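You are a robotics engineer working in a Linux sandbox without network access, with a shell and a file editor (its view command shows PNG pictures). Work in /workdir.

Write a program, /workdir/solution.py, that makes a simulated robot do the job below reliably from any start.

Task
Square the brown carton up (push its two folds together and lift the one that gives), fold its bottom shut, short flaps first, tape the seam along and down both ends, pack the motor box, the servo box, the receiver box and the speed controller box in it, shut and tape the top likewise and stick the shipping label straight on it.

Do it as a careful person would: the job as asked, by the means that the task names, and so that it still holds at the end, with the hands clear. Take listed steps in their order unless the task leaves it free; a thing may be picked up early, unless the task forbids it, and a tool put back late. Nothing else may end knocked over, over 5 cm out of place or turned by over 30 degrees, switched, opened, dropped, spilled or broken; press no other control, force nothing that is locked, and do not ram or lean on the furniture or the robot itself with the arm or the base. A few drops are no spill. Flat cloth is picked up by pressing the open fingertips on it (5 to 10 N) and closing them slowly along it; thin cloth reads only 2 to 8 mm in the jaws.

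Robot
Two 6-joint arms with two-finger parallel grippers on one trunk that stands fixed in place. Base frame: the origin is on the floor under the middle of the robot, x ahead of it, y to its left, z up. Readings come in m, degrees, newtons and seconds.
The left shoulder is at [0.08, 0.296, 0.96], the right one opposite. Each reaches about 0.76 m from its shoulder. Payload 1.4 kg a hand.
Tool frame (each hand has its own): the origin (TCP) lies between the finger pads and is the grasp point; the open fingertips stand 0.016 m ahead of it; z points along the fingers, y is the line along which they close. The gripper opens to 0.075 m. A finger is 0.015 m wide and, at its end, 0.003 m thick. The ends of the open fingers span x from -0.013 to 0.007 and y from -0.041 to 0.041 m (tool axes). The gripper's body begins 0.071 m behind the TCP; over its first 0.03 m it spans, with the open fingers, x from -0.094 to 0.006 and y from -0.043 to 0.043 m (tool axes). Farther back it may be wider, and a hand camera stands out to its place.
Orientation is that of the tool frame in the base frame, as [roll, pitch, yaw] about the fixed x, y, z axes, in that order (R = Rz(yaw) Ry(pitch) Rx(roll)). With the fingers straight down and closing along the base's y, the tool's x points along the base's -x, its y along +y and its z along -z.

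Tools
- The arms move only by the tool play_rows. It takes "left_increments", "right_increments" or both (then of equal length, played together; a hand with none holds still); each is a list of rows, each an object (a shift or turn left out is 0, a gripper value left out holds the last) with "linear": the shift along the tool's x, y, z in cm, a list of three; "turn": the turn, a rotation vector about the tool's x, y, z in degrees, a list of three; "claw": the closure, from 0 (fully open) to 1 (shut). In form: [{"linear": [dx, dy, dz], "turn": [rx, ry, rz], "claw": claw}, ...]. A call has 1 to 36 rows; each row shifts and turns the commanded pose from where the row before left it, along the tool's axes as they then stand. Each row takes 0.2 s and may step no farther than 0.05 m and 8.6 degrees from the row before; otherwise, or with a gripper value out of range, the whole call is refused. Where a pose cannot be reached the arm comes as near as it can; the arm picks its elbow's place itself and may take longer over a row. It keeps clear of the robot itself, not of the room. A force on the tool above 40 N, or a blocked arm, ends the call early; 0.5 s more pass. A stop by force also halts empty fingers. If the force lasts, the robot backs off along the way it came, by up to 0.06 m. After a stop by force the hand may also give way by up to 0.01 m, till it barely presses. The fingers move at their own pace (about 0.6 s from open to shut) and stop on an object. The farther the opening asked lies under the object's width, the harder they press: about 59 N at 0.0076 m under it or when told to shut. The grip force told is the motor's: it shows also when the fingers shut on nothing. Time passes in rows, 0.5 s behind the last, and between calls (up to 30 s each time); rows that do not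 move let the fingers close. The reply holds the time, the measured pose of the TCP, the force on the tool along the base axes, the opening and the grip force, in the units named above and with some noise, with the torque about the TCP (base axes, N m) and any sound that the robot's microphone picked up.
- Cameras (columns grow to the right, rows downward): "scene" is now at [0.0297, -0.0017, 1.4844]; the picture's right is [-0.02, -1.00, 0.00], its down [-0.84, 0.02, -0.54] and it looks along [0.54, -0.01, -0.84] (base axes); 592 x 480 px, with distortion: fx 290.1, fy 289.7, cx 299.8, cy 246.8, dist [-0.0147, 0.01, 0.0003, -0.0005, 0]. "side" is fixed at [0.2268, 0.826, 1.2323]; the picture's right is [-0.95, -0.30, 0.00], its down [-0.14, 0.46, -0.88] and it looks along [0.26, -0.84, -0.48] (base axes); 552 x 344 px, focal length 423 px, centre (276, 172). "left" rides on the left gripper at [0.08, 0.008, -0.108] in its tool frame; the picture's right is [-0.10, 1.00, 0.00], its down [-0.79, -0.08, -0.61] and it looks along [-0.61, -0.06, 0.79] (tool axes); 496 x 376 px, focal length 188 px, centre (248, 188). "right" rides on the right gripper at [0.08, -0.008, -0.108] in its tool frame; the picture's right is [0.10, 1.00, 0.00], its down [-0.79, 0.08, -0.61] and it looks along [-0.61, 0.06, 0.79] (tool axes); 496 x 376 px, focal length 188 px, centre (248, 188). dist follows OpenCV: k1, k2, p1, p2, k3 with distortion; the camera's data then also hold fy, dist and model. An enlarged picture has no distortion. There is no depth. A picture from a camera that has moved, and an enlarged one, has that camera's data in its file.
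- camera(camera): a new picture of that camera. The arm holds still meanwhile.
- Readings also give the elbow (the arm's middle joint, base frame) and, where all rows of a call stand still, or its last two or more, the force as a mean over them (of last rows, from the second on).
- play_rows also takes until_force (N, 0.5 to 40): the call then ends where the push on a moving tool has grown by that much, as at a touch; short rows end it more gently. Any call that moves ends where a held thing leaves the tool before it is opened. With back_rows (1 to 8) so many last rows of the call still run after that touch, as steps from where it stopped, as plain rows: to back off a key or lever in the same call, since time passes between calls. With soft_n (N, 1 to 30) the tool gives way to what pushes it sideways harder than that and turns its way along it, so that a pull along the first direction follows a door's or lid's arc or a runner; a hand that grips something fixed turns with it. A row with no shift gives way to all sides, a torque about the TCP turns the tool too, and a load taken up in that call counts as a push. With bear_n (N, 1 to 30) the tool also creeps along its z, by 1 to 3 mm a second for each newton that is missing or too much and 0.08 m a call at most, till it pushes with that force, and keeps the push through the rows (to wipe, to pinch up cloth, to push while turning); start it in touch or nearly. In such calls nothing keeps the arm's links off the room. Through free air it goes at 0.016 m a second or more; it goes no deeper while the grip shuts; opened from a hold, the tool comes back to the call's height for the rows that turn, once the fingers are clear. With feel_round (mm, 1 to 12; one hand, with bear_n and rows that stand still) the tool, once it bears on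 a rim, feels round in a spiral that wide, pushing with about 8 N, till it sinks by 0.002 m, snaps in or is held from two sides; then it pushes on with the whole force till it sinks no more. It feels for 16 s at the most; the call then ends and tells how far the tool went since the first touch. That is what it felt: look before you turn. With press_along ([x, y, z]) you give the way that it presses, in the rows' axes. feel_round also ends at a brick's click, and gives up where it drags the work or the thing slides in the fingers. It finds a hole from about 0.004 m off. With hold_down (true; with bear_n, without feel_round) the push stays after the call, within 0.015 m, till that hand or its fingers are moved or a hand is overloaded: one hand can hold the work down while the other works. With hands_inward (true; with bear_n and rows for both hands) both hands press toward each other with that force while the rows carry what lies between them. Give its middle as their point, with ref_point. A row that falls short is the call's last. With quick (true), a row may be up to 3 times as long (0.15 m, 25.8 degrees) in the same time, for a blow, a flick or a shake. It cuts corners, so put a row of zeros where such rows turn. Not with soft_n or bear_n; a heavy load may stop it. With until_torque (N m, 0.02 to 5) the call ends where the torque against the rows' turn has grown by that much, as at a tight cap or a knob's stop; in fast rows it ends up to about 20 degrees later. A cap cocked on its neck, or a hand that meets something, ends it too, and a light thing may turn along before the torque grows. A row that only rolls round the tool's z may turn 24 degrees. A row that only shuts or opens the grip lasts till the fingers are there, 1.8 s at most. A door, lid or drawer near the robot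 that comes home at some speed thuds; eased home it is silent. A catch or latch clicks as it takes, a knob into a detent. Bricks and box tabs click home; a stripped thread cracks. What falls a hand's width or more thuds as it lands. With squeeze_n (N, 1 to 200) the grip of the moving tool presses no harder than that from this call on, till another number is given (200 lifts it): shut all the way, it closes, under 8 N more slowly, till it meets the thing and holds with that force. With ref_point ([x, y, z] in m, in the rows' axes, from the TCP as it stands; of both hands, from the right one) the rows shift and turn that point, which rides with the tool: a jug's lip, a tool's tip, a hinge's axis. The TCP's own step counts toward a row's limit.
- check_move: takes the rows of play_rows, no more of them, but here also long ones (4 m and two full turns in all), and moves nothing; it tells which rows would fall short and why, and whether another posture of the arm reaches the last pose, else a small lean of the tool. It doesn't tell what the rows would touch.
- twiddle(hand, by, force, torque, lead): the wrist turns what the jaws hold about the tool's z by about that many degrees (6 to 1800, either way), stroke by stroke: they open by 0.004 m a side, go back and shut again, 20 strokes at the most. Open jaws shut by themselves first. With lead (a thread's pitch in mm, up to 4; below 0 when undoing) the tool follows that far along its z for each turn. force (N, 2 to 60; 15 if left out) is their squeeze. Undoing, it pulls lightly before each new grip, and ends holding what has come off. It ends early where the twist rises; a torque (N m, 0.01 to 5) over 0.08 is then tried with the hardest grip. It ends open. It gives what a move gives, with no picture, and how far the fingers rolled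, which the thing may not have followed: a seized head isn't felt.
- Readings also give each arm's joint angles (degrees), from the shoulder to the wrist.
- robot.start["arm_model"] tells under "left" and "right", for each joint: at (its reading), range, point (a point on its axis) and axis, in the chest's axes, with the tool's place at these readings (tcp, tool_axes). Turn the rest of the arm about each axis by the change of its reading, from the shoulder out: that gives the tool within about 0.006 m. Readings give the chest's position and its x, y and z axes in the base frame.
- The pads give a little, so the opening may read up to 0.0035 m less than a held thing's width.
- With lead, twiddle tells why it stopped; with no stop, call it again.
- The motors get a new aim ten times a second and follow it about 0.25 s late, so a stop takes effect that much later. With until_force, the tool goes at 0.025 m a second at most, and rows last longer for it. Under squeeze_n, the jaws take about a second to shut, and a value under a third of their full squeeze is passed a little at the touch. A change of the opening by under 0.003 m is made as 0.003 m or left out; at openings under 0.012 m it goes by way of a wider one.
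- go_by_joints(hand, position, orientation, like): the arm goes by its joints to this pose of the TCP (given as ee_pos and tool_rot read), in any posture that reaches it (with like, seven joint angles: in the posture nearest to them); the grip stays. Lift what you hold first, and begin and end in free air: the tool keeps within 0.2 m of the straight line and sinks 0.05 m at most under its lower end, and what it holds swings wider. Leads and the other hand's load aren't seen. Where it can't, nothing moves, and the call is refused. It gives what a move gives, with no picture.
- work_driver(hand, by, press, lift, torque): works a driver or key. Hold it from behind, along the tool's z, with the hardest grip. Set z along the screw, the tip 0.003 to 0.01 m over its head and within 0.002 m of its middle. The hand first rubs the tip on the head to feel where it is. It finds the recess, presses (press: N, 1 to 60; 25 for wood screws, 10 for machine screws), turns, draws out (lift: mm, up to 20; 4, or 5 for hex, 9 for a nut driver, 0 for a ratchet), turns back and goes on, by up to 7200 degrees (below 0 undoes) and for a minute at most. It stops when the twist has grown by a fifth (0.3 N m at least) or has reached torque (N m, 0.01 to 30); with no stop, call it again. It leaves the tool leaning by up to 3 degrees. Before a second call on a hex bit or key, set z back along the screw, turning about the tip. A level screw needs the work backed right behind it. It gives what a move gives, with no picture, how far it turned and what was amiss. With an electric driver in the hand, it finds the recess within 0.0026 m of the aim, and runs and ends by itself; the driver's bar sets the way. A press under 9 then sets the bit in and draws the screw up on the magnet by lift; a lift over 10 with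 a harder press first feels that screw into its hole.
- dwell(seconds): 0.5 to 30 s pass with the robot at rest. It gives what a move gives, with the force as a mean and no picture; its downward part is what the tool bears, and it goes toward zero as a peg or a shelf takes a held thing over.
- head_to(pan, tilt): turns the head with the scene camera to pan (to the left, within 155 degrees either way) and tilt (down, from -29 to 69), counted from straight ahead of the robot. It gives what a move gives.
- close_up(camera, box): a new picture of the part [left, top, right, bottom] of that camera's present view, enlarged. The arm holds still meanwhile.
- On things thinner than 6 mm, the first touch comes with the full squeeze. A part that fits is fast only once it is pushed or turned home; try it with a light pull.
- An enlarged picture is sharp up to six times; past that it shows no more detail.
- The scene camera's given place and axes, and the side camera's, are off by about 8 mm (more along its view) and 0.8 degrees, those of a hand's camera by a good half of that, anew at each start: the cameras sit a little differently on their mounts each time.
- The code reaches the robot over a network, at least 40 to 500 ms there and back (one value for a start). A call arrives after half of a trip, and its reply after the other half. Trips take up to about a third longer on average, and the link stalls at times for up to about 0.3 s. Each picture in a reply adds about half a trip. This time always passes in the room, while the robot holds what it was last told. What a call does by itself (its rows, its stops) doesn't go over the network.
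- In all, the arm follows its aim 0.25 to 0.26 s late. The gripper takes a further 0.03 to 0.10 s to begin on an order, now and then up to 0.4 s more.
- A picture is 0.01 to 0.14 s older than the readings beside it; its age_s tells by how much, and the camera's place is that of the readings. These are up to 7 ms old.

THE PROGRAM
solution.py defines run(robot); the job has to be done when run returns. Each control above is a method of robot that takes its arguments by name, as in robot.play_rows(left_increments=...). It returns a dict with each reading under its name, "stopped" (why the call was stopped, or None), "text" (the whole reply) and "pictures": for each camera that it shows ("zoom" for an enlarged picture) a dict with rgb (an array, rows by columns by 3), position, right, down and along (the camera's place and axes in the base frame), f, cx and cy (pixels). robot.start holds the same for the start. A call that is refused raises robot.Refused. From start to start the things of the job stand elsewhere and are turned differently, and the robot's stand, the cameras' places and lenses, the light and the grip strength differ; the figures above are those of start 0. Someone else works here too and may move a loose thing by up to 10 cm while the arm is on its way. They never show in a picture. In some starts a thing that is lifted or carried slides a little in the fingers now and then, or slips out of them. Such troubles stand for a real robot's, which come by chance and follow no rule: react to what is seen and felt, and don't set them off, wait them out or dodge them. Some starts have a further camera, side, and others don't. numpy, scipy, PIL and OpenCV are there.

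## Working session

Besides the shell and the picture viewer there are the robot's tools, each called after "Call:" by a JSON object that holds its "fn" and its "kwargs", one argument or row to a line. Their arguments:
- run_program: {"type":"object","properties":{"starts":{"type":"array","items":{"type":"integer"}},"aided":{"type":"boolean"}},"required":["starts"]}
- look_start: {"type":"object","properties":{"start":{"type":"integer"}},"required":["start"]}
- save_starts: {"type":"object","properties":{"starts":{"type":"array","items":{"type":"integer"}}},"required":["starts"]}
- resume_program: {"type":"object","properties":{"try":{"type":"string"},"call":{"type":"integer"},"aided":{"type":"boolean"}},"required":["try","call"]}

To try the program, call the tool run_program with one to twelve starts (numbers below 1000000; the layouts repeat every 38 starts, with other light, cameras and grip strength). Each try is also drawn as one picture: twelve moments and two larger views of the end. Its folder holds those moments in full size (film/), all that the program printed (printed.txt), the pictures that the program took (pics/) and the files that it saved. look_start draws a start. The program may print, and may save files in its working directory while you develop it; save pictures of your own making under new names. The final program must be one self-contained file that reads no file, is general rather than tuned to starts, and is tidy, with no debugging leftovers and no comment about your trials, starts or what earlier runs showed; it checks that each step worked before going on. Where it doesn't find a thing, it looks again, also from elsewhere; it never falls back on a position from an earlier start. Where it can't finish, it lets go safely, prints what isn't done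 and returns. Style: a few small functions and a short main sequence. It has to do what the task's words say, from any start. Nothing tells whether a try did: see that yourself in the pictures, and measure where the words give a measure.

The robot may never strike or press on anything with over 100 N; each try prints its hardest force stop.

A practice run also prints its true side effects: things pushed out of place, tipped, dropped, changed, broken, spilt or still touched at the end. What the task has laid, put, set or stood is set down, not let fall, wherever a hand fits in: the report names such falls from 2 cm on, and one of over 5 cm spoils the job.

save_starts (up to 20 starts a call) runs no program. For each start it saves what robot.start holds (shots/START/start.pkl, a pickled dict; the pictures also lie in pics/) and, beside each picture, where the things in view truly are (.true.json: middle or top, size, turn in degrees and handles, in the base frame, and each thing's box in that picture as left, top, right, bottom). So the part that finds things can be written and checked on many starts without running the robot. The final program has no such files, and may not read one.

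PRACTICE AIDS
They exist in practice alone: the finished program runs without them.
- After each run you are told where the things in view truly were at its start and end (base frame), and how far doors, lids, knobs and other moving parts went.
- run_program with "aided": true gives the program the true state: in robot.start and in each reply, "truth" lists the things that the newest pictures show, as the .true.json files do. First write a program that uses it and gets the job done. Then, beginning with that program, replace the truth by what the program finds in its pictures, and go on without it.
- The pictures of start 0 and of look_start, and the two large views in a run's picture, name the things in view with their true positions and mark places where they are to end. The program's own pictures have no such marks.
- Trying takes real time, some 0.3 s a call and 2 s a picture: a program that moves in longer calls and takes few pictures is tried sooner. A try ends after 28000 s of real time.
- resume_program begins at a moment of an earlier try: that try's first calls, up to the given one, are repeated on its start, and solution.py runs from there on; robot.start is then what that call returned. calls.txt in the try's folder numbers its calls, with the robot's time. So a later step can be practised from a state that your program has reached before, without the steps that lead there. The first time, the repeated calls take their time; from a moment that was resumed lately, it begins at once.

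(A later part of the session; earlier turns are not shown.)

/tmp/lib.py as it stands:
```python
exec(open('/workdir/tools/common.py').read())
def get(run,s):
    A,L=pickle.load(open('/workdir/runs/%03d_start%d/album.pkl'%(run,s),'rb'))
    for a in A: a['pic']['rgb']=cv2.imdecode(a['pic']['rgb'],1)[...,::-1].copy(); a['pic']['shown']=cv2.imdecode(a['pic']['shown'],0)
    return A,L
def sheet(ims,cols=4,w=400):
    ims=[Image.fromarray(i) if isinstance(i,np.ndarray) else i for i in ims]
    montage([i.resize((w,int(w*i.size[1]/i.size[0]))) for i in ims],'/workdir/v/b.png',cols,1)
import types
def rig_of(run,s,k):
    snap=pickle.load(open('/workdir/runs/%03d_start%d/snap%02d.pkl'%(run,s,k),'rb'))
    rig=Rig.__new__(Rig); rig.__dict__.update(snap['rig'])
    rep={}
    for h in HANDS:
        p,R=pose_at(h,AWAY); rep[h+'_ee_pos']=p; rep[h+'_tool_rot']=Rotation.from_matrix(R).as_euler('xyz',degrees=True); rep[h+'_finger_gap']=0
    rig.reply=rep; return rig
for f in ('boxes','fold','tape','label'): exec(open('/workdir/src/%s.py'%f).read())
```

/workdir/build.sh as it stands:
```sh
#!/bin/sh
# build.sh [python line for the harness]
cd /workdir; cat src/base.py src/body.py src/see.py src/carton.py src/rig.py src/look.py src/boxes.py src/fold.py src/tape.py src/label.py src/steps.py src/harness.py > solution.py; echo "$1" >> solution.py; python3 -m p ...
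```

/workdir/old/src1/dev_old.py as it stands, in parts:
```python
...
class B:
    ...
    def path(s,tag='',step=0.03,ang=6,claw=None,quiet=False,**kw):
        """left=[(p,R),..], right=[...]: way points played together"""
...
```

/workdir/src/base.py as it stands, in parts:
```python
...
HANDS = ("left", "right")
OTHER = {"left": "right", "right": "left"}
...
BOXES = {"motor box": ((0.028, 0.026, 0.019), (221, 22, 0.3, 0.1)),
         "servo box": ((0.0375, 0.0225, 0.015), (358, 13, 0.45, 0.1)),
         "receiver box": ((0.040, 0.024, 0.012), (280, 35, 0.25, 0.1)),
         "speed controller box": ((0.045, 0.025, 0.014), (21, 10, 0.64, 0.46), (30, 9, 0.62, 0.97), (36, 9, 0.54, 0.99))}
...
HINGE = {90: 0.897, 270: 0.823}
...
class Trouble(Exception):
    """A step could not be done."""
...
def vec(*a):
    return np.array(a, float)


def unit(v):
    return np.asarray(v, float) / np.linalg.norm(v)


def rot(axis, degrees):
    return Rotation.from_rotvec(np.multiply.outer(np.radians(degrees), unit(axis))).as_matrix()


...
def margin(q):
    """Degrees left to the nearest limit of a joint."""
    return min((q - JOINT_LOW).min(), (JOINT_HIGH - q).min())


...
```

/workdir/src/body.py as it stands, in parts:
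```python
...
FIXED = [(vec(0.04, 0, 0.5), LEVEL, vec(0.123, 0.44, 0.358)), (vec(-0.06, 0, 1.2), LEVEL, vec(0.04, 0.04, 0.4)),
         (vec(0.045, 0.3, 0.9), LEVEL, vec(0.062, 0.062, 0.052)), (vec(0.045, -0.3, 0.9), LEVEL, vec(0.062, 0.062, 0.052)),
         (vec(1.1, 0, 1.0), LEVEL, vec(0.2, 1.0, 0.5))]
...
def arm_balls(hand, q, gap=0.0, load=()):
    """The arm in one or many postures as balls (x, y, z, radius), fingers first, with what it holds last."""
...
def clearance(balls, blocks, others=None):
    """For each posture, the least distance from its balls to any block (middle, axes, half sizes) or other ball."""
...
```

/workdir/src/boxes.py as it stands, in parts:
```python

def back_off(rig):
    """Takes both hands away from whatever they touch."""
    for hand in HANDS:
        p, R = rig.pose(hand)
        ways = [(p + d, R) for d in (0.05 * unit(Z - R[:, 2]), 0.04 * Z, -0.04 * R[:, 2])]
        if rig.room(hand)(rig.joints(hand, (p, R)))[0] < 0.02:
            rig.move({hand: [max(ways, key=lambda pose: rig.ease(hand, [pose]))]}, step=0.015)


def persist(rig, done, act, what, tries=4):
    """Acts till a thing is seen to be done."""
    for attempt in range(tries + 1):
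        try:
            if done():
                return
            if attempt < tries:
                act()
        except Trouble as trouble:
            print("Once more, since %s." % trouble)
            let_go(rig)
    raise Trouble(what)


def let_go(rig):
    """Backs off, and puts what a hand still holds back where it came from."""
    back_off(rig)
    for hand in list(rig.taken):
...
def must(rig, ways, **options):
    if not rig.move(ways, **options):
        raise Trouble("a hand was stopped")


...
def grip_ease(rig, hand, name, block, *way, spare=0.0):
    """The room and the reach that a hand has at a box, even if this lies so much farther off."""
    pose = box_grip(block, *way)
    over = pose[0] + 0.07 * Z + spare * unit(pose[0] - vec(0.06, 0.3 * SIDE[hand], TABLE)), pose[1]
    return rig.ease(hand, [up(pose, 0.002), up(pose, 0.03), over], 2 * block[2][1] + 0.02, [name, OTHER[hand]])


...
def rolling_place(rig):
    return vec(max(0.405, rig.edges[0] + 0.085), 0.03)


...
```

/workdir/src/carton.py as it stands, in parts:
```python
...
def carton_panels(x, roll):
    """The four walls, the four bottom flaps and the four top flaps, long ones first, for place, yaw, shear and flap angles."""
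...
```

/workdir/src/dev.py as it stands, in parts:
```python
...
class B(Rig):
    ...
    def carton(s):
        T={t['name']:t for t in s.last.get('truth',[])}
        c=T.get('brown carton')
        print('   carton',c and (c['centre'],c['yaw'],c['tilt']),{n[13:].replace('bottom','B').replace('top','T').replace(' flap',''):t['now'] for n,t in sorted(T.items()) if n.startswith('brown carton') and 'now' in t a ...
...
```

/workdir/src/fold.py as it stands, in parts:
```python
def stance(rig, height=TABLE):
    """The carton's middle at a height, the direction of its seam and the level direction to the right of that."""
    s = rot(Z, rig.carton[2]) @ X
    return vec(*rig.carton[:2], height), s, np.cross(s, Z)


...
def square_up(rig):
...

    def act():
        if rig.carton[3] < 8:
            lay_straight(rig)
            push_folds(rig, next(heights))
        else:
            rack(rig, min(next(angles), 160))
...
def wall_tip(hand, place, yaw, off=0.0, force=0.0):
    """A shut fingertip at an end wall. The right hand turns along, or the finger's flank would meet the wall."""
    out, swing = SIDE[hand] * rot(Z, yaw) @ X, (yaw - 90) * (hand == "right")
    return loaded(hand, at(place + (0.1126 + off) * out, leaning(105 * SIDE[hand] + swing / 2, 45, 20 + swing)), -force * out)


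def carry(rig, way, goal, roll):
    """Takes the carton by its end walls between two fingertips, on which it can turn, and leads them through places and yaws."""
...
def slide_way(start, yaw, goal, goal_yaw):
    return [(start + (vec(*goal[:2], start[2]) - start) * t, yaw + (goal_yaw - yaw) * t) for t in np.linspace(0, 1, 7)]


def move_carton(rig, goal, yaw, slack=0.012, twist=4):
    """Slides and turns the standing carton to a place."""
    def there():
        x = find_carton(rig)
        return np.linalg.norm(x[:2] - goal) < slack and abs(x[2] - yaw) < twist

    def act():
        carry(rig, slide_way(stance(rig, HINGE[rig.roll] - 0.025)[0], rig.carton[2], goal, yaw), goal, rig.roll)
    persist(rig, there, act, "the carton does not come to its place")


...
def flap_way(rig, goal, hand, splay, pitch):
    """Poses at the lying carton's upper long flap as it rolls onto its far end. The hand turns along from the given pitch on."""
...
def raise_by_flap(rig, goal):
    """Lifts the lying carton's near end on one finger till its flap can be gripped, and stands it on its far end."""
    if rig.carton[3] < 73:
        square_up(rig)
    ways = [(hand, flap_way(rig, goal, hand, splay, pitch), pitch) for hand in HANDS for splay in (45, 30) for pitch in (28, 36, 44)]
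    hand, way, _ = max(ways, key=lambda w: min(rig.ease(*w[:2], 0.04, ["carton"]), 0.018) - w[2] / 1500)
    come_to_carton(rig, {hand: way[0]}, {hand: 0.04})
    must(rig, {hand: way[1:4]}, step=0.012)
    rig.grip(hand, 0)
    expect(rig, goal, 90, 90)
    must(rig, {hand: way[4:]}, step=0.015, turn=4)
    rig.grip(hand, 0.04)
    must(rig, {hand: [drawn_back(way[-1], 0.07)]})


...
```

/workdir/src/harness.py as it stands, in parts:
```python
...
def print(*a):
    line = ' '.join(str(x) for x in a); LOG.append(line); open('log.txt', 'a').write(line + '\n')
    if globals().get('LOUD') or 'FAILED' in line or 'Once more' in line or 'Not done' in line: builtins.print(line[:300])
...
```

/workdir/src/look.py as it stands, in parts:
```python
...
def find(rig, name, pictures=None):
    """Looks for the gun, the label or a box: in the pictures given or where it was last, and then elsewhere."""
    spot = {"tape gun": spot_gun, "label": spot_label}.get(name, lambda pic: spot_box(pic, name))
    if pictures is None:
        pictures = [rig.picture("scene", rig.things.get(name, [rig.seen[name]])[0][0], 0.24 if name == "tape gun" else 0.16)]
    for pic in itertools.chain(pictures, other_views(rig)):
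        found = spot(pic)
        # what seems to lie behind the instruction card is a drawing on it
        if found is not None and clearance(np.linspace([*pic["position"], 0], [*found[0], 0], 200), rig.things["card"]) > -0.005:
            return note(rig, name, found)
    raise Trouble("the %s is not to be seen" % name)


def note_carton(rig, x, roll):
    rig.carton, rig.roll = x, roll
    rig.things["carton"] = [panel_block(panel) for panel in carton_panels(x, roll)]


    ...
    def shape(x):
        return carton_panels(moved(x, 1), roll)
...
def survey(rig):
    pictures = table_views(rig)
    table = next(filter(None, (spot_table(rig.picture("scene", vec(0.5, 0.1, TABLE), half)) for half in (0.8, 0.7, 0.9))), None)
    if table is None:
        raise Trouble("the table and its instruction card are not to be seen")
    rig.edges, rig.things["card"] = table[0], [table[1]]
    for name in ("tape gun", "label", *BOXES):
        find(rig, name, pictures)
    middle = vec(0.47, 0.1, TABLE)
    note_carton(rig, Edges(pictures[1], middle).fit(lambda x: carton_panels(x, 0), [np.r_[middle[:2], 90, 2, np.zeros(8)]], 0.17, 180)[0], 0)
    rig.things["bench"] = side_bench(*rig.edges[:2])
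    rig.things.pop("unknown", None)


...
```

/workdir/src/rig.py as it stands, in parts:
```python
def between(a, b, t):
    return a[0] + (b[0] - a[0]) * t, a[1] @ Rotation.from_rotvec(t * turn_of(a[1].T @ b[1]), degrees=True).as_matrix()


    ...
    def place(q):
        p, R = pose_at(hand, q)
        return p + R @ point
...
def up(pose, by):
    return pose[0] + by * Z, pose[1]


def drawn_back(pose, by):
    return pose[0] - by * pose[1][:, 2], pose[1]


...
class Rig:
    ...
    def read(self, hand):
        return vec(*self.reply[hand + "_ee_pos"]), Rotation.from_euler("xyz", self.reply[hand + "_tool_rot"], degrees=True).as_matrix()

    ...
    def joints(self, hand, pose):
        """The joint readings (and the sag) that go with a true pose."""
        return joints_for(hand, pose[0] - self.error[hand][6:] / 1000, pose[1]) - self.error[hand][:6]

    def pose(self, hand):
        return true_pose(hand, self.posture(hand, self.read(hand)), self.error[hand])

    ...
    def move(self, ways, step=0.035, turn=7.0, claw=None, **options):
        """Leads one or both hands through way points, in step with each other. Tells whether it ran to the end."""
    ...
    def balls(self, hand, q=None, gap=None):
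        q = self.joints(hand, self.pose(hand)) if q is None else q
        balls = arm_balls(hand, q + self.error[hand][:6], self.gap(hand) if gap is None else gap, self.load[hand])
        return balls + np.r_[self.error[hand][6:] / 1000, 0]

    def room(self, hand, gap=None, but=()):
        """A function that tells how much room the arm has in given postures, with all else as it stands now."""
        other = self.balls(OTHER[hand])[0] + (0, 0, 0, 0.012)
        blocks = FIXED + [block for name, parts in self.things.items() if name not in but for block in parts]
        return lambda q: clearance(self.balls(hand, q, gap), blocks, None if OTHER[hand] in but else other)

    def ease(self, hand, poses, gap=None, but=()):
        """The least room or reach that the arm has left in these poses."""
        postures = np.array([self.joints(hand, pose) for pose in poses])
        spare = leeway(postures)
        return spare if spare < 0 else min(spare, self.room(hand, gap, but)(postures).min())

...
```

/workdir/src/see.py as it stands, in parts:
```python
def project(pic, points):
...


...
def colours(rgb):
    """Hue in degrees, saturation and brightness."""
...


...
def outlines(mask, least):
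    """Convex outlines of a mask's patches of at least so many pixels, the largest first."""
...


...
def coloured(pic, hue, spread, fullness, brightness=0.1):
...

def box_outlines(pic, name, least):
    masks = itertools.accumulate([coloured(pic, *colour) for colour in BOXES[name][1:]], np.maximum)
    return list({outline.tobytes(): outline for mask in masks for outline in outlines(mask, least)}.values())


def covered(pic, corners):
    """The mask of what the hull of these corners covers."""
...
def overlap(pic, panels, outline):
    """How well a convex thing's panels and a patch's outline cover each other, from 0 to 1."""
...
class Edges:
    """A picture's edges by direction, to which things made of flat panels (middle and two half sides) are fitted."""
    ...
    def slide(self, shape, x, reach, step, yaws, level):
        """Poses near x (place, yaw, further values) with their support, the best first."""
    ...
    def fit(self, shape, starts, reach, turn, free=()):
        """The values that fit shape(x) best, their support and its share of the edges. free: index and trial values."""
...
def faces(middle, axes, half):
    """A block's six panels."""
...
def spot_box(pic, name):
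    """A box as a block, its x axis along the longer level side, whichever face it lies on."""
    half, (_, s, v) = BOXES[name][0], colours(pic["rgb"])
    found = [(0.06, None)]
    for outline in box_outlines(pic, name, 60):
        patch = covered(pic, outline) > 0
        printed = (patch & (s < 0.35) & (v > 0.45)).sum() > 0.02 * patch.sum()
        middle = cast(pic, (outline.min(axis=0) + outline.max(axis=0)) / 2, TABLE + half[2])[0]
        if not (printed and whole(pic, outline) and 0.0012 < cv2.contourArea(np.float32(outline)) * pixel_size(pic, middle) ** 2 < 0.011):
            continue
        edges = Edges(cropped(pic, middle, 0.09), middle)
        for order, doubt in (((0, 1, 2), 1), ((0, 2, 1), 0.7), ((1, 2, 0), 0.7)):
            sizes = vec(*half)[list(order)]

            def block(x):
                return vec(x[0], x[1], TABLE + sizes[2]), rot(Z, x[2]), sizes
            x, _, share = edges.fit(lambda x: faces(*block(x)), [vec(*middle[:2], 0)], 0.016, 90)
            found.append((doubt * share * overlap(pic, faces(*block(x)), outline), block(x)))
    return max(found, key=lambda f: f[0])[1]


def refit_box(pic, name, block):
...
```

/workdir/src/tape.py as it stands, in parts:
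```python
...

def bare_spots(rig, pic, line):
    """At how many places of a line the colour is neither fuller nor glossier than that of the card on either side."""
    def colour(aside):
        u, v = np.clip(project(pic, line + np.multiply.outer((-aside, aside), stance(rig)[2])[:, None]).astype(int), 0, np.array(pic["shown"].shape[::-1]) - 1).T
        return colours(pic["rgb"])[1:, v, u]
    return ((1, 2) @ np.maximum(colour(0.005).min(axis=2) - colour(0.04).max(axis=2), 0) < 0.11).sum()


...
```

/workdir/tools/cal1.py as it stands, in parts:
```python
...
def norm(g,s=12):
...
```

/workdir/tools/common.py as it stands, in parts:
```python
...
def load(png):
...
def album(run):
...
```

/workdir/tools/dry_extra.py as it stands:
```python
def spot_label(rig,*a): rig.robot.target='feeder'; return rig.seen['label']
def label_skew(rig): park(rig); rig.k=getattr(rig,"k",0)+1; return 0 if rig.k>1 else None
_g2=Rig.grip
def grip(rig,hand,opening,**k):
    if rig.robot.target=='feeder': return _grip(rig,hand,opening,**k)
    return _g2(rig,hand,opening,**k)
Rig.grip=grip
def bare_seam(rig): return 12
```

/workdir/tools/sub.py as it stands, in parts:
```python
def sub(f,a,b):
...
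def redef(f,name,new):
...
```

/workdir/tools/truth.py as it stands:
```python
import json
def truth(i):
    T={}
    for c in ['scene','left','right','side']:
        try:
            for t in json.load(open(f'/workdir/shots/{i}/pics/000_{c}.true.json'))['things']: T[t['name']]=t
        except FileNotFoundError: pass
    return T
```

```bash
cd /workdir; cat > /tmp/near.py <<'E'
import os; exec(open('/tmp/lib.py').read())
import glob,re
rows=[]
for d in sorted(glob.glob('/workdir/runs/1[23]*_start*')):
    m=re.search(r'(\d+)_start(\d+)',d); run,s=int(m[1]),int(m[2])
    if not os.path.exists(d+'/album.pkl') or not os.path.exists(d+'/snap01.pkl'): continue
    A,L=pickle.load(open(d+'/album.pkl','rb')); rig=rig_of(run,s,1)
    for c,tag,m in L['moves']:
        for h in m:
            q=rig.joints(h,m[h][1]); B=arm_balls(h,q,m[h][3])[0]
            mid,ax,half=FIXED[0]; out=np.abs(B[:,:3]-mid)-half
            cl=np.linalg.norm(np.maximum(out,0),axis=1)-B[:,3]; i=cl.argmin()
            if cl[i]<0.024: rows.append((round(cl[i],4),run,s,c,tag,h,i,B[i,:3].round(3)))
rows.sort(key=lambda r:r[0]); seen=set()
for r in rows:
    k=r[1:3]+r[4:7]
    if k not in seen: seen.add(k); print(*r)
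E
python3 /tmp/near.py | head -40; cat > /tmp/b39.py <<'E'
import os; exec(open('/tmp/lib.py').read())
A,L=get(133,39); rig=rig_of(133,39,4); print(rig.edges, rolling_place(rig))
rig.carton=np.r_[0.444,0.064,94,87,np.zeros(8)]; note_carton(rig,rig.carton,0)
for c,tag,m in L['moves'][-7:]:
    for h in m: print(c,tag,h,m[h][0][0].round(3),m[h][1][0].round(3),rig.joints(h,m[h][0]).round(),margin(rig.joints(h,m[h][0])))
for hand in HANDS:
  for splay in (45,30):
    for pitch in (28,36,44):
        w=flap_way(rig,rolling_place(rig),hand,splay,pitch); print(hand,splay,pitch,round(rig.ease(hand,w,0.04,['carton']),4),[round(margin(rig.joints(hand,p))) for p in w+[drawn_back(w[-1],0.07)]])
E
python3 /tmp/b39.py; sed -n '/^def margin/,/^$/p;/^def leeway/,/^$/p' src/base.py
```

```text
-0.0061 133 55 467 pack right 28 [ 0.175 -0.267  0.864]
-0.0058 126 18 502 pack right 28 [ 0.176 -0.315  0.864]
-0.0015 133 41 451 pack right 28 [ 0.181 -0.339  0.83 ]
-0.0011 129 23 211 clear_table right 28 [ 0.182 -0.228  0.84 ]
-0.0011 129 34 535 pack right 28 [ 0.182 -0.358  0.838]
0.0075 133 75 137 clear_table right 28 [ 0.189 -0.191  0.866]
0.0082 126 16 491 pack right 28 [ 0.191 -0.348  0.851]
0.0095 126 21 598 fold_long_flaps right 28 [ 0.183 -0.025  0.879]
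0.0098 133 43 162 clear_table right 28 [ 0.191 -0.094  0.868]
0.0101 126 18 640 label_carton left 31 [0.198 0.369 0.9  ]
0.0115 120 15 505 fold_long_flaps right 28 [ 0.179 -0.024  0.885]
0.0116 133 41 538 fold_long_flaps right 28 [ 0.183 -0.019  0.882]
0.0128 129 25 569 fold_long_flaps right 28 [ 0.186 -0.022  0.881]
0.0128 133 74 509 fold_long_flaps right 28 [ 0.183 -0.011  0.884]
0.0129 129 27 700 tape_seam right 28 [ 0.174 -0.016  0.889]
0.013 129 29 587 fold_long_flaps right 28 [ 0.178 -0.023  0.887]
0.0131 129 28 535 fold_long_flaps right 28 [ 0.177 -0.019  0.888]
0.0134 129 34 714 label_carton left 31 [0.217 0.419 0.88 ]
0.0138 129 34 170 clear_table right 28 [ 0.197 -0.366  0.854]
0.0141 129 27 605 fold_long_flaps right 28 [ 0.174 -0.014  0.89 ]
0.0144 120 13 513 fold_long_flaps right 28 [ 0.176 -0.018  0.89 ]
0.0146 120 9 511 pack right 28 [ 0.198 -0.349  0.808]
0.0148 133 27 611 fold_long_flaps right 28 [ 0.172 -0.016  0.892]
0.0151 133 57 496 fold_long_flaps right 28 [ 0.169 -0.019  0.893]
0.0152 129 35 550 fold_long_flaps right 28 [ 0.183 -0.017  0.887]
0.0155 129 26 529 fold_long_flaps right 28 [ 0.178 -0.021  0.89 ]
0.0156 126 20 633 tape_seam right 28 [ 0.177 -0.016  0.891]
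0.0156 133 70 505 fold_long_flaps right 28 [ 0.177 -0.037  0.891]
0.0157 126 21 707 label_carton left 31 [0.163 0.385 0.919]
0.0159 133 70 534 tape_seam right 28 [ 0.178 -0.037  0.891]
0.0163 133 69 550 fold_long_flaps right 28 [ 0.184 -0.04   0.888]
0.0165 133 57 565 tape_seam right 28 [ 0.169 -0.02   0.894]
0.017 129 34 612 fold_long_flaps right 28 [ 0.16  -0.018  0.895]
0.0171 129 30 550 fold_long_flaps right 28 [ 0.178 -0.019  0.892]
0.0171 129 31 644 fold_long_flaps right 28 [ 0.186 -0.043  0.887]
0.0176 133 41 163 clear_table right 28 [ 0.201 -0.19   0.831]
0.0177 129 30 615 tape_seam right 28 [ 0.179 -0.021  0.892]
0.018 126 4 582 fold_long_flaps right 28 [ 0.184 -0.025  0.889]
0.0182 133 70 363 pack right 28 [ 0.201 -0.349  0.765]
0.0184 126 8 27 get_ready left 31 [ 0.223 -0.001  0.879]
(0.3720000000000002, -0.47199999999999975, 0.7120000000000013) [0.457 0.03 ]
229 square_up right [ 0.455 -0.065  0.92 ] [ 0.456 -0.066  0.919] [18. 43. 66. 61. 56. 13.] 27.392135516140293
230 square_up right [ 0.081 -0.545  1.019] [ 0.08  -0.547  1.018] [-86.   0.  95.  79.  90.  -4.] 9.3678071734588
234 stand_up left [0.3   0.092 0.895] [0.301 0.091 0.896] [ 52.  -1. 175. -64.  98. -64.] -0.11666286476892651
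236 stand_up left [0.44  0.059 0.965] [0.44  0.06  0.966] [ 34.   4. 142. -34.  81. -70.] 33.407071524371446
237 stand_up left [0.44  0.059 0.965] [0.44  0.06  0.964] [ 34.   4. 142. -34.  81. -70.] 33.40686227733204
238 stand_up left [0.533 0.026 0.952] [0.537 0.025 0.955] [ 22.  57.  33.  71.  50. -58.] 10.610470235461477
239 stand_up left [0.533 0.026 0.952] [0.535 0.026 0.954] [ 22.  57.  33.  71.  50. -58.] 10.6104698808589
left 45 28 -0.0009 [0, 12, 21, 33, 48, 55, 57, 49, 34, 2, 11, -8]
left 45 36 0.0008 [5, 14, 29, 47, 53, 55, 57, 44, 30, 2, 11, -8]
left 45 44 0.0008 [11, 18, 38, 52, 54, 56, 50, 39, 26, 2, 11, -8]
left 30 28 -0.0336 [11, 19, 27, 39, 55, 58, 53, 36, 14, -8, -8, -8]
left 30 36 -0.0336 [16, 23, 36, 53, 56, 58, 45, 30, 1, -8, -8, -8]
left 30 44 -0.0336 [22, 27, 46, 54, 56, 50, 37, 23, -8, -8, -8, -8]
right 45 28 -0.034 [16, 26, 37, 44, 49, 53, 57, 45, 26, -9, -9, -9]
right 45 36 -0.034 [20, 31, 45, 47, 51, 54, 51, 36, 19, -9, -9, -9]
right 45 44 -0.034 [25, 35, 54, 49, 52, 49, 38, 26, 11, -9, -9, -9]
right 30 28 -0.034 [27, 37, 45, 46, 52, 56, 48, 25, -9, -9, -9, -9]
right 30 36 -0.034 [32, 40, 53, 49, 53, 52, 34, 8, -9, -9, -9, -9]
right 30 44 -0.034 [38, 45, 57, 51, 48, 34, 14, -9, -9, -9, -9, -9]
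def margin(q):
    """Degrees left to the nearest limit of a joint."""
    return min((q - JOINT_LOW).min(), (JOINT_HIGH - q).min())

def leeway(postures):
    """The reach that the arm has left, a degree to a joint's limit counting as 4 mm."""
    return min(0.004 * margin(postures), 0.516 * (cosd(4) - cosd((postures[:, 2].min() - 13.8) / 2)))
```

```bash
cd /workdir; cat > /tmp/fix1.py <<'E'
exec(open('/workdir/tools/sub.py').read())
sub('look','''    note_carton(rig, Edges(pictures[1], middle).fit(lambda x: carton_panels(x, 0), [np.r_[middle[:2], 90, 2, np.zeros(8)]], 0.17, 180)[0], 0)
''','''    edges, flat = Edges(pictures[1], middle), functools.partial(carton_panels, roll=0)
    rough = edges.slide(flat, np.r_[middle[:2], 90, 2, np.zeros(8)], 0.2, 0.005, np.arange(-180, 180, 1.5), 0)[0][1]
    note_carton(rig, edges.fit(flat, [rough], 0.01, 2)[0], 0)
''')
sub('look','''        # what seems to lie behind the instruction card is a drawing on it
        if found is not None and clearance(np.linspace([*pic["position"], 0], [*found[0], 0], 200), rig.things["card"]) > -0.005:
''','''        # what seems to lie behind the instruction card or in the label's feeder is only print
        screens = rig.things["card"] + rig.things.get("feeder", []) * (name in BOXES)
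        if found is not None and clearance(np.linspace([*pic["position"], 0], [*found[0], 0], 200), screens) > -0.005:
''')
redef('see','box_outlines','''def box_outlines(pic, name, least):
    """Patches of a box's colour, by a strict measure first and then by ever looser ones."""
    tints = [vec(*BOXES[name][1]) + (0, 0, 0.1, 0), *BOXES[name][1:]]
    masks = itertools.accumulate([coloured(pic, *tint) for tint in tints], np.maximum)
    return list({outline.tobytes(): outline for mask in masks for outline in outlines(mask, least)}.values())
''')
sub('see','found = [(0.06, None)]','found = [(0.07, None)]')
sub('see','''            found.append((doubt * share * overlap(pic, faces(*block(x)), outline), block(x)))
''','''            found.append((doubt * share * overlap(pic, faces(*block(x)), outline), block(x)))
        if max(score for score, _ in found) > 0.15:
            break
''')
redef('tape','bare_spots','''def bare_spots(rig, pic, line):
    """At how many places of a line the colour is no redder, fuller or glossier than that of the card on either side."""
    def colour(aside):
        u, v = np.clip(project(pic, line + np.multiply.outer((-aside, aside), stance(rig)[2])[:, None]).astype(int), 0, np.array(pic["shown"].shape[::-1]) - 1).T
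        return colours(pic["rgb"])[:, v, u] * vec(-0.025, 1, 2)[:, None, None]
    return (np.maximum(colour(0.005).min(axis=2) - colour(0.04).max(axis=2), 0).sum(axis=0) < 0.115).sum()
''')
redef('boxes','back_off','''def back_off(rig):
    """Takes both hands away from whatever they touch."""
    for hand in HANDS:
        p, R = rig.pose(hand)
        ways = [(p + d, R) for d in (0.05 * unit(Z - R[:, 2]), 0.04 * Z, -0.04 * R[:, 2])]
        ways = [(p, rot(Y, -lean) @ R) for lean in (0, 15) for p, R in ways if margin(rig.joints(hand, (p, rot(Y, -lean) @ R))) > 0][:3]
        if ways and rig.room(hand)(rig.joints(hand, (p, R)))[0] < 0.02:
            rig.move({hand: [max(ways, key=lambda pose: rig.ease(hand, [pose]))]}, step=0.015)
''')
redef('boxes','persist','''def persist(rig, done, act, what, tries=4):
    """Acts till a thing is seen to be done, and lets go first where something has gone wrong."""
    upset = False
    for attempt in range(tries + 1):
        try:
            if upset:
                let_go(rig)
            if done():
                return
            if attempt < tries:
                act()
            upset = False
        except Trouble as trouble:
            print("Once more, since %s." % trouble)
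            upset = True
    raise Trouble(what)
''')
sub('boxes','''    return rig.ease(hand, [up(pose, 0.002), up(pose, 0.03), over], 2 * block[2][1] + 0.02, [name, OTHER[hand]])
''','''    room = rig.ease(hand, [up(pose, 0.002), up(pose, 0.03), over], 2 * block[2][1] + 0.02, [name, OTHER[hand]])
    # the robot keeps a margin of its own round its body
    return room if room < -0.01 else min(room, clearance(rig.balls(hand, rig.joints(hand, pose)), FIXED)[0] - 0.012)
''')
sub('fold','''    must(rig, {hand: [drawn_back(way[-1], 0.07)]})
''','''    must(rig, {hand: [(drawn_back(way[-1], 0.07)[0], rot(Y, -15) @ way[-1][1])]})
''')
sub('fold','''    def act():
        carry(rig, slide_way(stance(rig, HINGE[rig.roll] - 0.025)[0], rig.carton[2], goal, yaw), goal, rig.roll)
''','''    def way(nearer):
        middle, _, n = stance(rig, HINGE[rig.roll] - 0.025)
        return slide_way(middle - nearer * n, rig.carton[2], goal + nearer * (rot(Z, yaw) @ Y)[:2], yaw)

    def reach(way):
        return min(0.004, *[rig.ease(hand, [up(wall_tip(hand, *way[0], 0.032), 0.017)], 0, ["carton", OTHER[hand]]) for hand in HANDS])
    persist(rig, there, lambda: carry(rig, max(map(way, (0, 0.025, 0.05)), key=reach), goal, rig.roll), "the carton does not come to its place")
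XX''')
sub('fold','''XX    persist(rig, there, act, "the carton does not come to its place")
''','')
sub('fold','"""Slides and turns the standing carton to a place."""','"""Slides and turns the standing carton to a place. One that stands far off is taken nearer to its front."""')
E
cat tools/sub.py; python3 /tmp/fix1.py; sed -n '/^def move_carton/,/^def tip_over/p' src/fold.py
```

```text
def sub(f,a,b):
    f='/workdir/src/%s.py'%f; s=open(f).read(); assert s.count(a)==1,(f,a,s.count(a)); open(f,'w').write(s.replace(a,b))
def redef(f,name,new):
    import re
    f='/workdir/src/%s.py'%f; s=open(f).read()
    m=re.search(r'^def %s\(.*?(?=^\n\n(?:def|class|#|[A-Z]) ?|\Z)'%name,s,re.S|re.M); assert m,name
    s=s[:m.start()]+(new.strip('\n')+'\n' if new else '')+s[m.end()+(0 if new else 2):]; open(f,'w').write(s)
def add(f,new):
    open('/workdir/src/%s.py'%f,'a').write('\n\n'+new.strip('\n')+'\n')
def move_carton(rig, goal, yaw, slack=0.012, twist=4):
    """Slides and turns the standing carton to a place. One that stands far off is taken nearer to its front."""
    def there():
        x = find_carton(rig)
        return np.linalg.norm(x[:2] - goal) < slack and abs(x[2] - yaw) < twist

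    def way(nearer):
        middle, _, n = stance(rig, HINGE[rig.roll] - 0.025)
        return slide_way(middle - nearer * n, rig.carton[2], goal + nearer * (rot(Z, yaw) @ Y)[:2], yaw)

    def reach(way):
        return min(0.004, *[rig.ease(hand, [up(wall_tip(hand, *way[0], 0.032), 0.017)], 0, ["carton", OTHER[hand]]) for hand in HANDS])
    persist(rig, there, lambda: carry(rig, max(map(way, (0, 0.025, 0.05)), key=reach), goal, rig.roll), "the carton does not come to its place")


def tip_over(rig, goal):
```

```bash
cd /workdir; ./build.sh "ROLLS=1"; (python3 tools/dry.py > /tmp/dry.out 2>&1 &) ; cat > /tmp/t.py <<'E'
import os; exec(open('/tmp/lib.py').read())
A,L=get(133,43); rig=rig_of(133,43,1)
for a in A:
    if a['call'] in (225,226,233,235,236):
        f=spot_box(a['pic'],'speed controller box'); pic=a['pic']
        print(a['call'],f and f[0], f and clearance(np.linspace([*pic["position"], 0], [*f[0], 0], 200), rig.things['card']+rig.things['feeder']))
print(clearance(np.linspace([*pic["position"], 0], [0.49,0.353,0.734, 0], 200), rig.things['feeder']))
A,L=get(133,39); rig=rig_of(133,39,4)
rig.carton=np.r_[0.444,0.064,94,87,np.zeros(8)]; note_carton(rig,rig.carton,0)
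w=flap_way(rig,rolling_place(rig),'left',45,36); e=(drawn_back(w[-1], 0.07)[0], rot(Y, -15) @ w[-1][1])
print([round(margin(rig.joints('left',between(w[-1],e,t)))) for t in np.linspace(0,1,5)])
# regression of box finding on hand and head pictures
import glob,re,time
bad=n=0;t0=time.time()
for run,s in ((133,74),(133,69),(133,39),(129,31),(129,30)):
    A,L=get(run,s)
    for a in A:
        if a['tag']=='clear_table' and a['camera']=='scene' and a['pic']['f']>1000:
            for name in BOXES:
                t=a['truth'].get(name)
                if t and np.linalg.norm(project(a['pic'],vec(*t['centre']))[0]-(296,241))<25 and n<400 and a['call']%2:
                    f=spot_box(a['pic'],name); n+=1
                    if f is None or np.linalg.norm(f[0]-t['centre'])>0.009: bad+=1; print(run,s,a['call'],name,f and (f[0]-t['centre']))
print(n,bad,time.time()-t0)
E
python3 /tmp/t.py
```

```text
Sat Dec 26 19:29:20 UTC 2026
225 [ 0.5383 -0.3431  0.734 ] 0.22968307365181742
226 [ 0.5378 -0.3424  0.734 ] 0.22930292463193996
233 [ 0.5377 -0.3433  0.734 ] 0.23017089545005012
235 None None
236 None None
-0.028320573872775277
[11, 21, 27, 30, 34]
133 39 155 receiver box [-0.0085  0.0032  0.    ]
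133 39 159 receiver box [-0.0085  0.0032  0.    ]
133 39 201 receiver box [-0.0076  0.0054  0.    ]
36 3 34.22879457473755
```

```bash
cd /workdir; sleep 200; while pgrep -f tools/dry.py >/dev/null; do sleep 5; done; cut -c1-200 /tmp/dry.out
```

```text
1 calls 370 cpu 20 4 tape_seam:arms -4(start_strip/roll_tape) tape_seam:arms -6(start_strip/roll_tape)
0 calls 383 cpu 24 5 lay_strai:fixed -2(lay_straight/drag_flat) tape_seam:arms -5(start_strip/roll_tape) tape_seam:arms -7(start_strip/roll_tape)
2 calls 366 cpu 20 4 tape_seam:arms -3(start_strip/roll_tape) tape_seam:arms -5(start_strip/roll_tape)
3 calls 350 cpu 18 3 tape_seam:arms -5(start_strip/roll_tape) tape_seam:arms -7(start_strip/roll_tape)
4 calls 356 cpu 15 3 tape_seam:arms -5(start_strip/roll_tape) tape_seam:arms -7(start_strip/roll_tape)
5 calls 369 cpu 19 4 tape_seam:arms -5(start_strip/roll_tape) pack:motor  0(take_box/pick_up) tape_seam:arms -7(start_strip/roll_tape)
6 calls 339 cpu 12 2 square_up:feeder 1(square_up/push_folds) tape_seam:arms -5(start_strip/roll_tape) tape_seam:arms -7(start_strip/roll_tape)
7 calls 353 cpu 13 3 tape_seam:arms -4(start_strip/roll_tape) tape_seam:arms -6(start_strip/roll_tape)
8 calls 356 cpu 13 3 tape_seam:arms -5(start_strip/roll_tape) pack:motor  0(take_box/pick_up) tape_seam:arms -7(start_strip/roll_tape)
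9 calls 354 cpu 14 3 tape_seam:arms -5(start_strip/roll_tape) tape_seam:arms -7(start_strip/roll_tape)
10 calls 354 cpu 13 3 tape_seam:arms -5(start_strip/roll_tape) tape_seam:arms -7(start_strip/roll_tape)
11 calls 357 cpu 13 3 tape_seam:arms -5(start_strip/roll_tape) pack:motor  0(take_box/pick_up) tape_seam:arms -7(start_strip/roll_tape)
12 calls 383 cpu 21 5 tape_seam:arms -5(start_strip/roll_tape) tape_seam:arms -7(start_strip/roll_tape)
13 calls 343 cpu 13 2 tape_seam:arms -5(start_strip/roll_tape) tape_seam:arms -7(start_strip/roll_tape)
15 calls 349 cpu 10 3 tape_seam:arms -5(start_strip/roll_tape) tape_seam:arms -7(start_strip/roll_tape)
14 calls 401 cpu 23 7 tape_seam:arms -5(start_strip/roll_tape) tape_seam:arms -7(start_strip/roll_tape)
16 calls 366 cpu 23 4 tape_seam:arms -5(start_strip/roll_tape) tape_seam:arms -7(start_strip/roll_tape)
17 calls 355 cpu 12 3 tape_seam:arms -3(start_strip/roll_tape) tape_seam:arms -5(start_strip/roll_tape)
19 calls 342 cpu 11 2 tape_seam:arms -5(start_strip/roll_tape) tape_seam:arms -7(start_strip/roll_tape)
20 calls 365 cpu 12 4 tape_seam:arms -5(start_strip/roll_tape) tape_seam:arms -7(start_strip/roll_tape)
18 calls 392 cpu 27 6 tape_seam:arms -4(start_strip/roll_tape) tape_seam:arms -6(start_strip/roll_tape)
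22 calls 343 cpu 11 2 tape_seam:arms -5(start_strip/roll_tape) pack:motor  0(take_box/pick_up) tape_seam:arms -7(start_strip/roll_tape)
21 calls 403 cpu 16 7 tape_seam:arms -5(start_strip/roll_tape) tape_seam:arms -7(start_strip/roll_tape)
24 calls 382 cpu 18 5 tape_seam:arms -5(start_strip/roll_tape) tape_seam:arms -7(start_strip/roll_tape)
23 calls 407 cpu 28 7 tape_seam:arms -5(start_strip/roll_tape) tape_seam:arms -7(start_strip/roll_tape)
25 calls 389 cpu 16 6 tape_seam:arms -5(start_strip/roll_tape) tape_seam:arms -7(start_strip/roll_tape)
26 calls 343 cpu 12 2 tape_seam:arms -5(start_strip/roll_tape) pack:servo  0(take_box/pick_up) tape_seam:arms -7(start_strip/roll_tape)
27 calls 355 cpu 13 3 tape_seam:arms -5(start_strip/roll_tape) tape_seam:arms -7(start_strip/roll_tape)
28 calls 354 cpu 12 3 tape_seam:arms -5(start_strip/roll_tape) tape_seam:arms -7(start_strip/roll_tape)
29 calls 404 cpu 15 7 tape_seam:arms -5(start_strip/roll_tape) tape_seam:arms -7(start_strip/roll_tape)
30 calls 367 cpu 15 4 tape_seam:arms -5(start_strip/roll_tape) tape_seam:arms -7(start_strip/roll_tape)
31 calls 355 cpu 12 3 lay_strai:fixed -8(lay_straight/drag_flat) tape_seam:arms -4(start_strip/roll_tape) tape_seam:arms -6(start_strip/roll_tape)
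32 calls 369 cpu 13 4 tape_seam:arms -4(start_strip/roll_tape) tape_seam:arms -6(start_strip/roll_tape)
33 calls 369 cpu 13 4 tape_seam:arms -4(start_strip/roll_tape) tape_seam:arms -6(start_strip/roll_tape)
34 calls 355 cpu 17 3 tape_seam:arms -5(start_strip/roll_tape) tape_seam:arms -7(start_strip/roll_tape)
35 calls 366 cpu 14 4 tape_seam:arms -5(start_strip/roll_tape) tape_seam:arms -7(start_strip/roll_tape)
36 calls 344 cpu 12 2 tape_seam:arms -5(start_strip/roll_tape) tape_seam:arms -7(start_strip/roll_tape)
37 calls 355 cpu 13 3 tape_seam:arms -5(start_strip/roll_tape) tape_seam:arms -7(start_strip/roll_tape)
```

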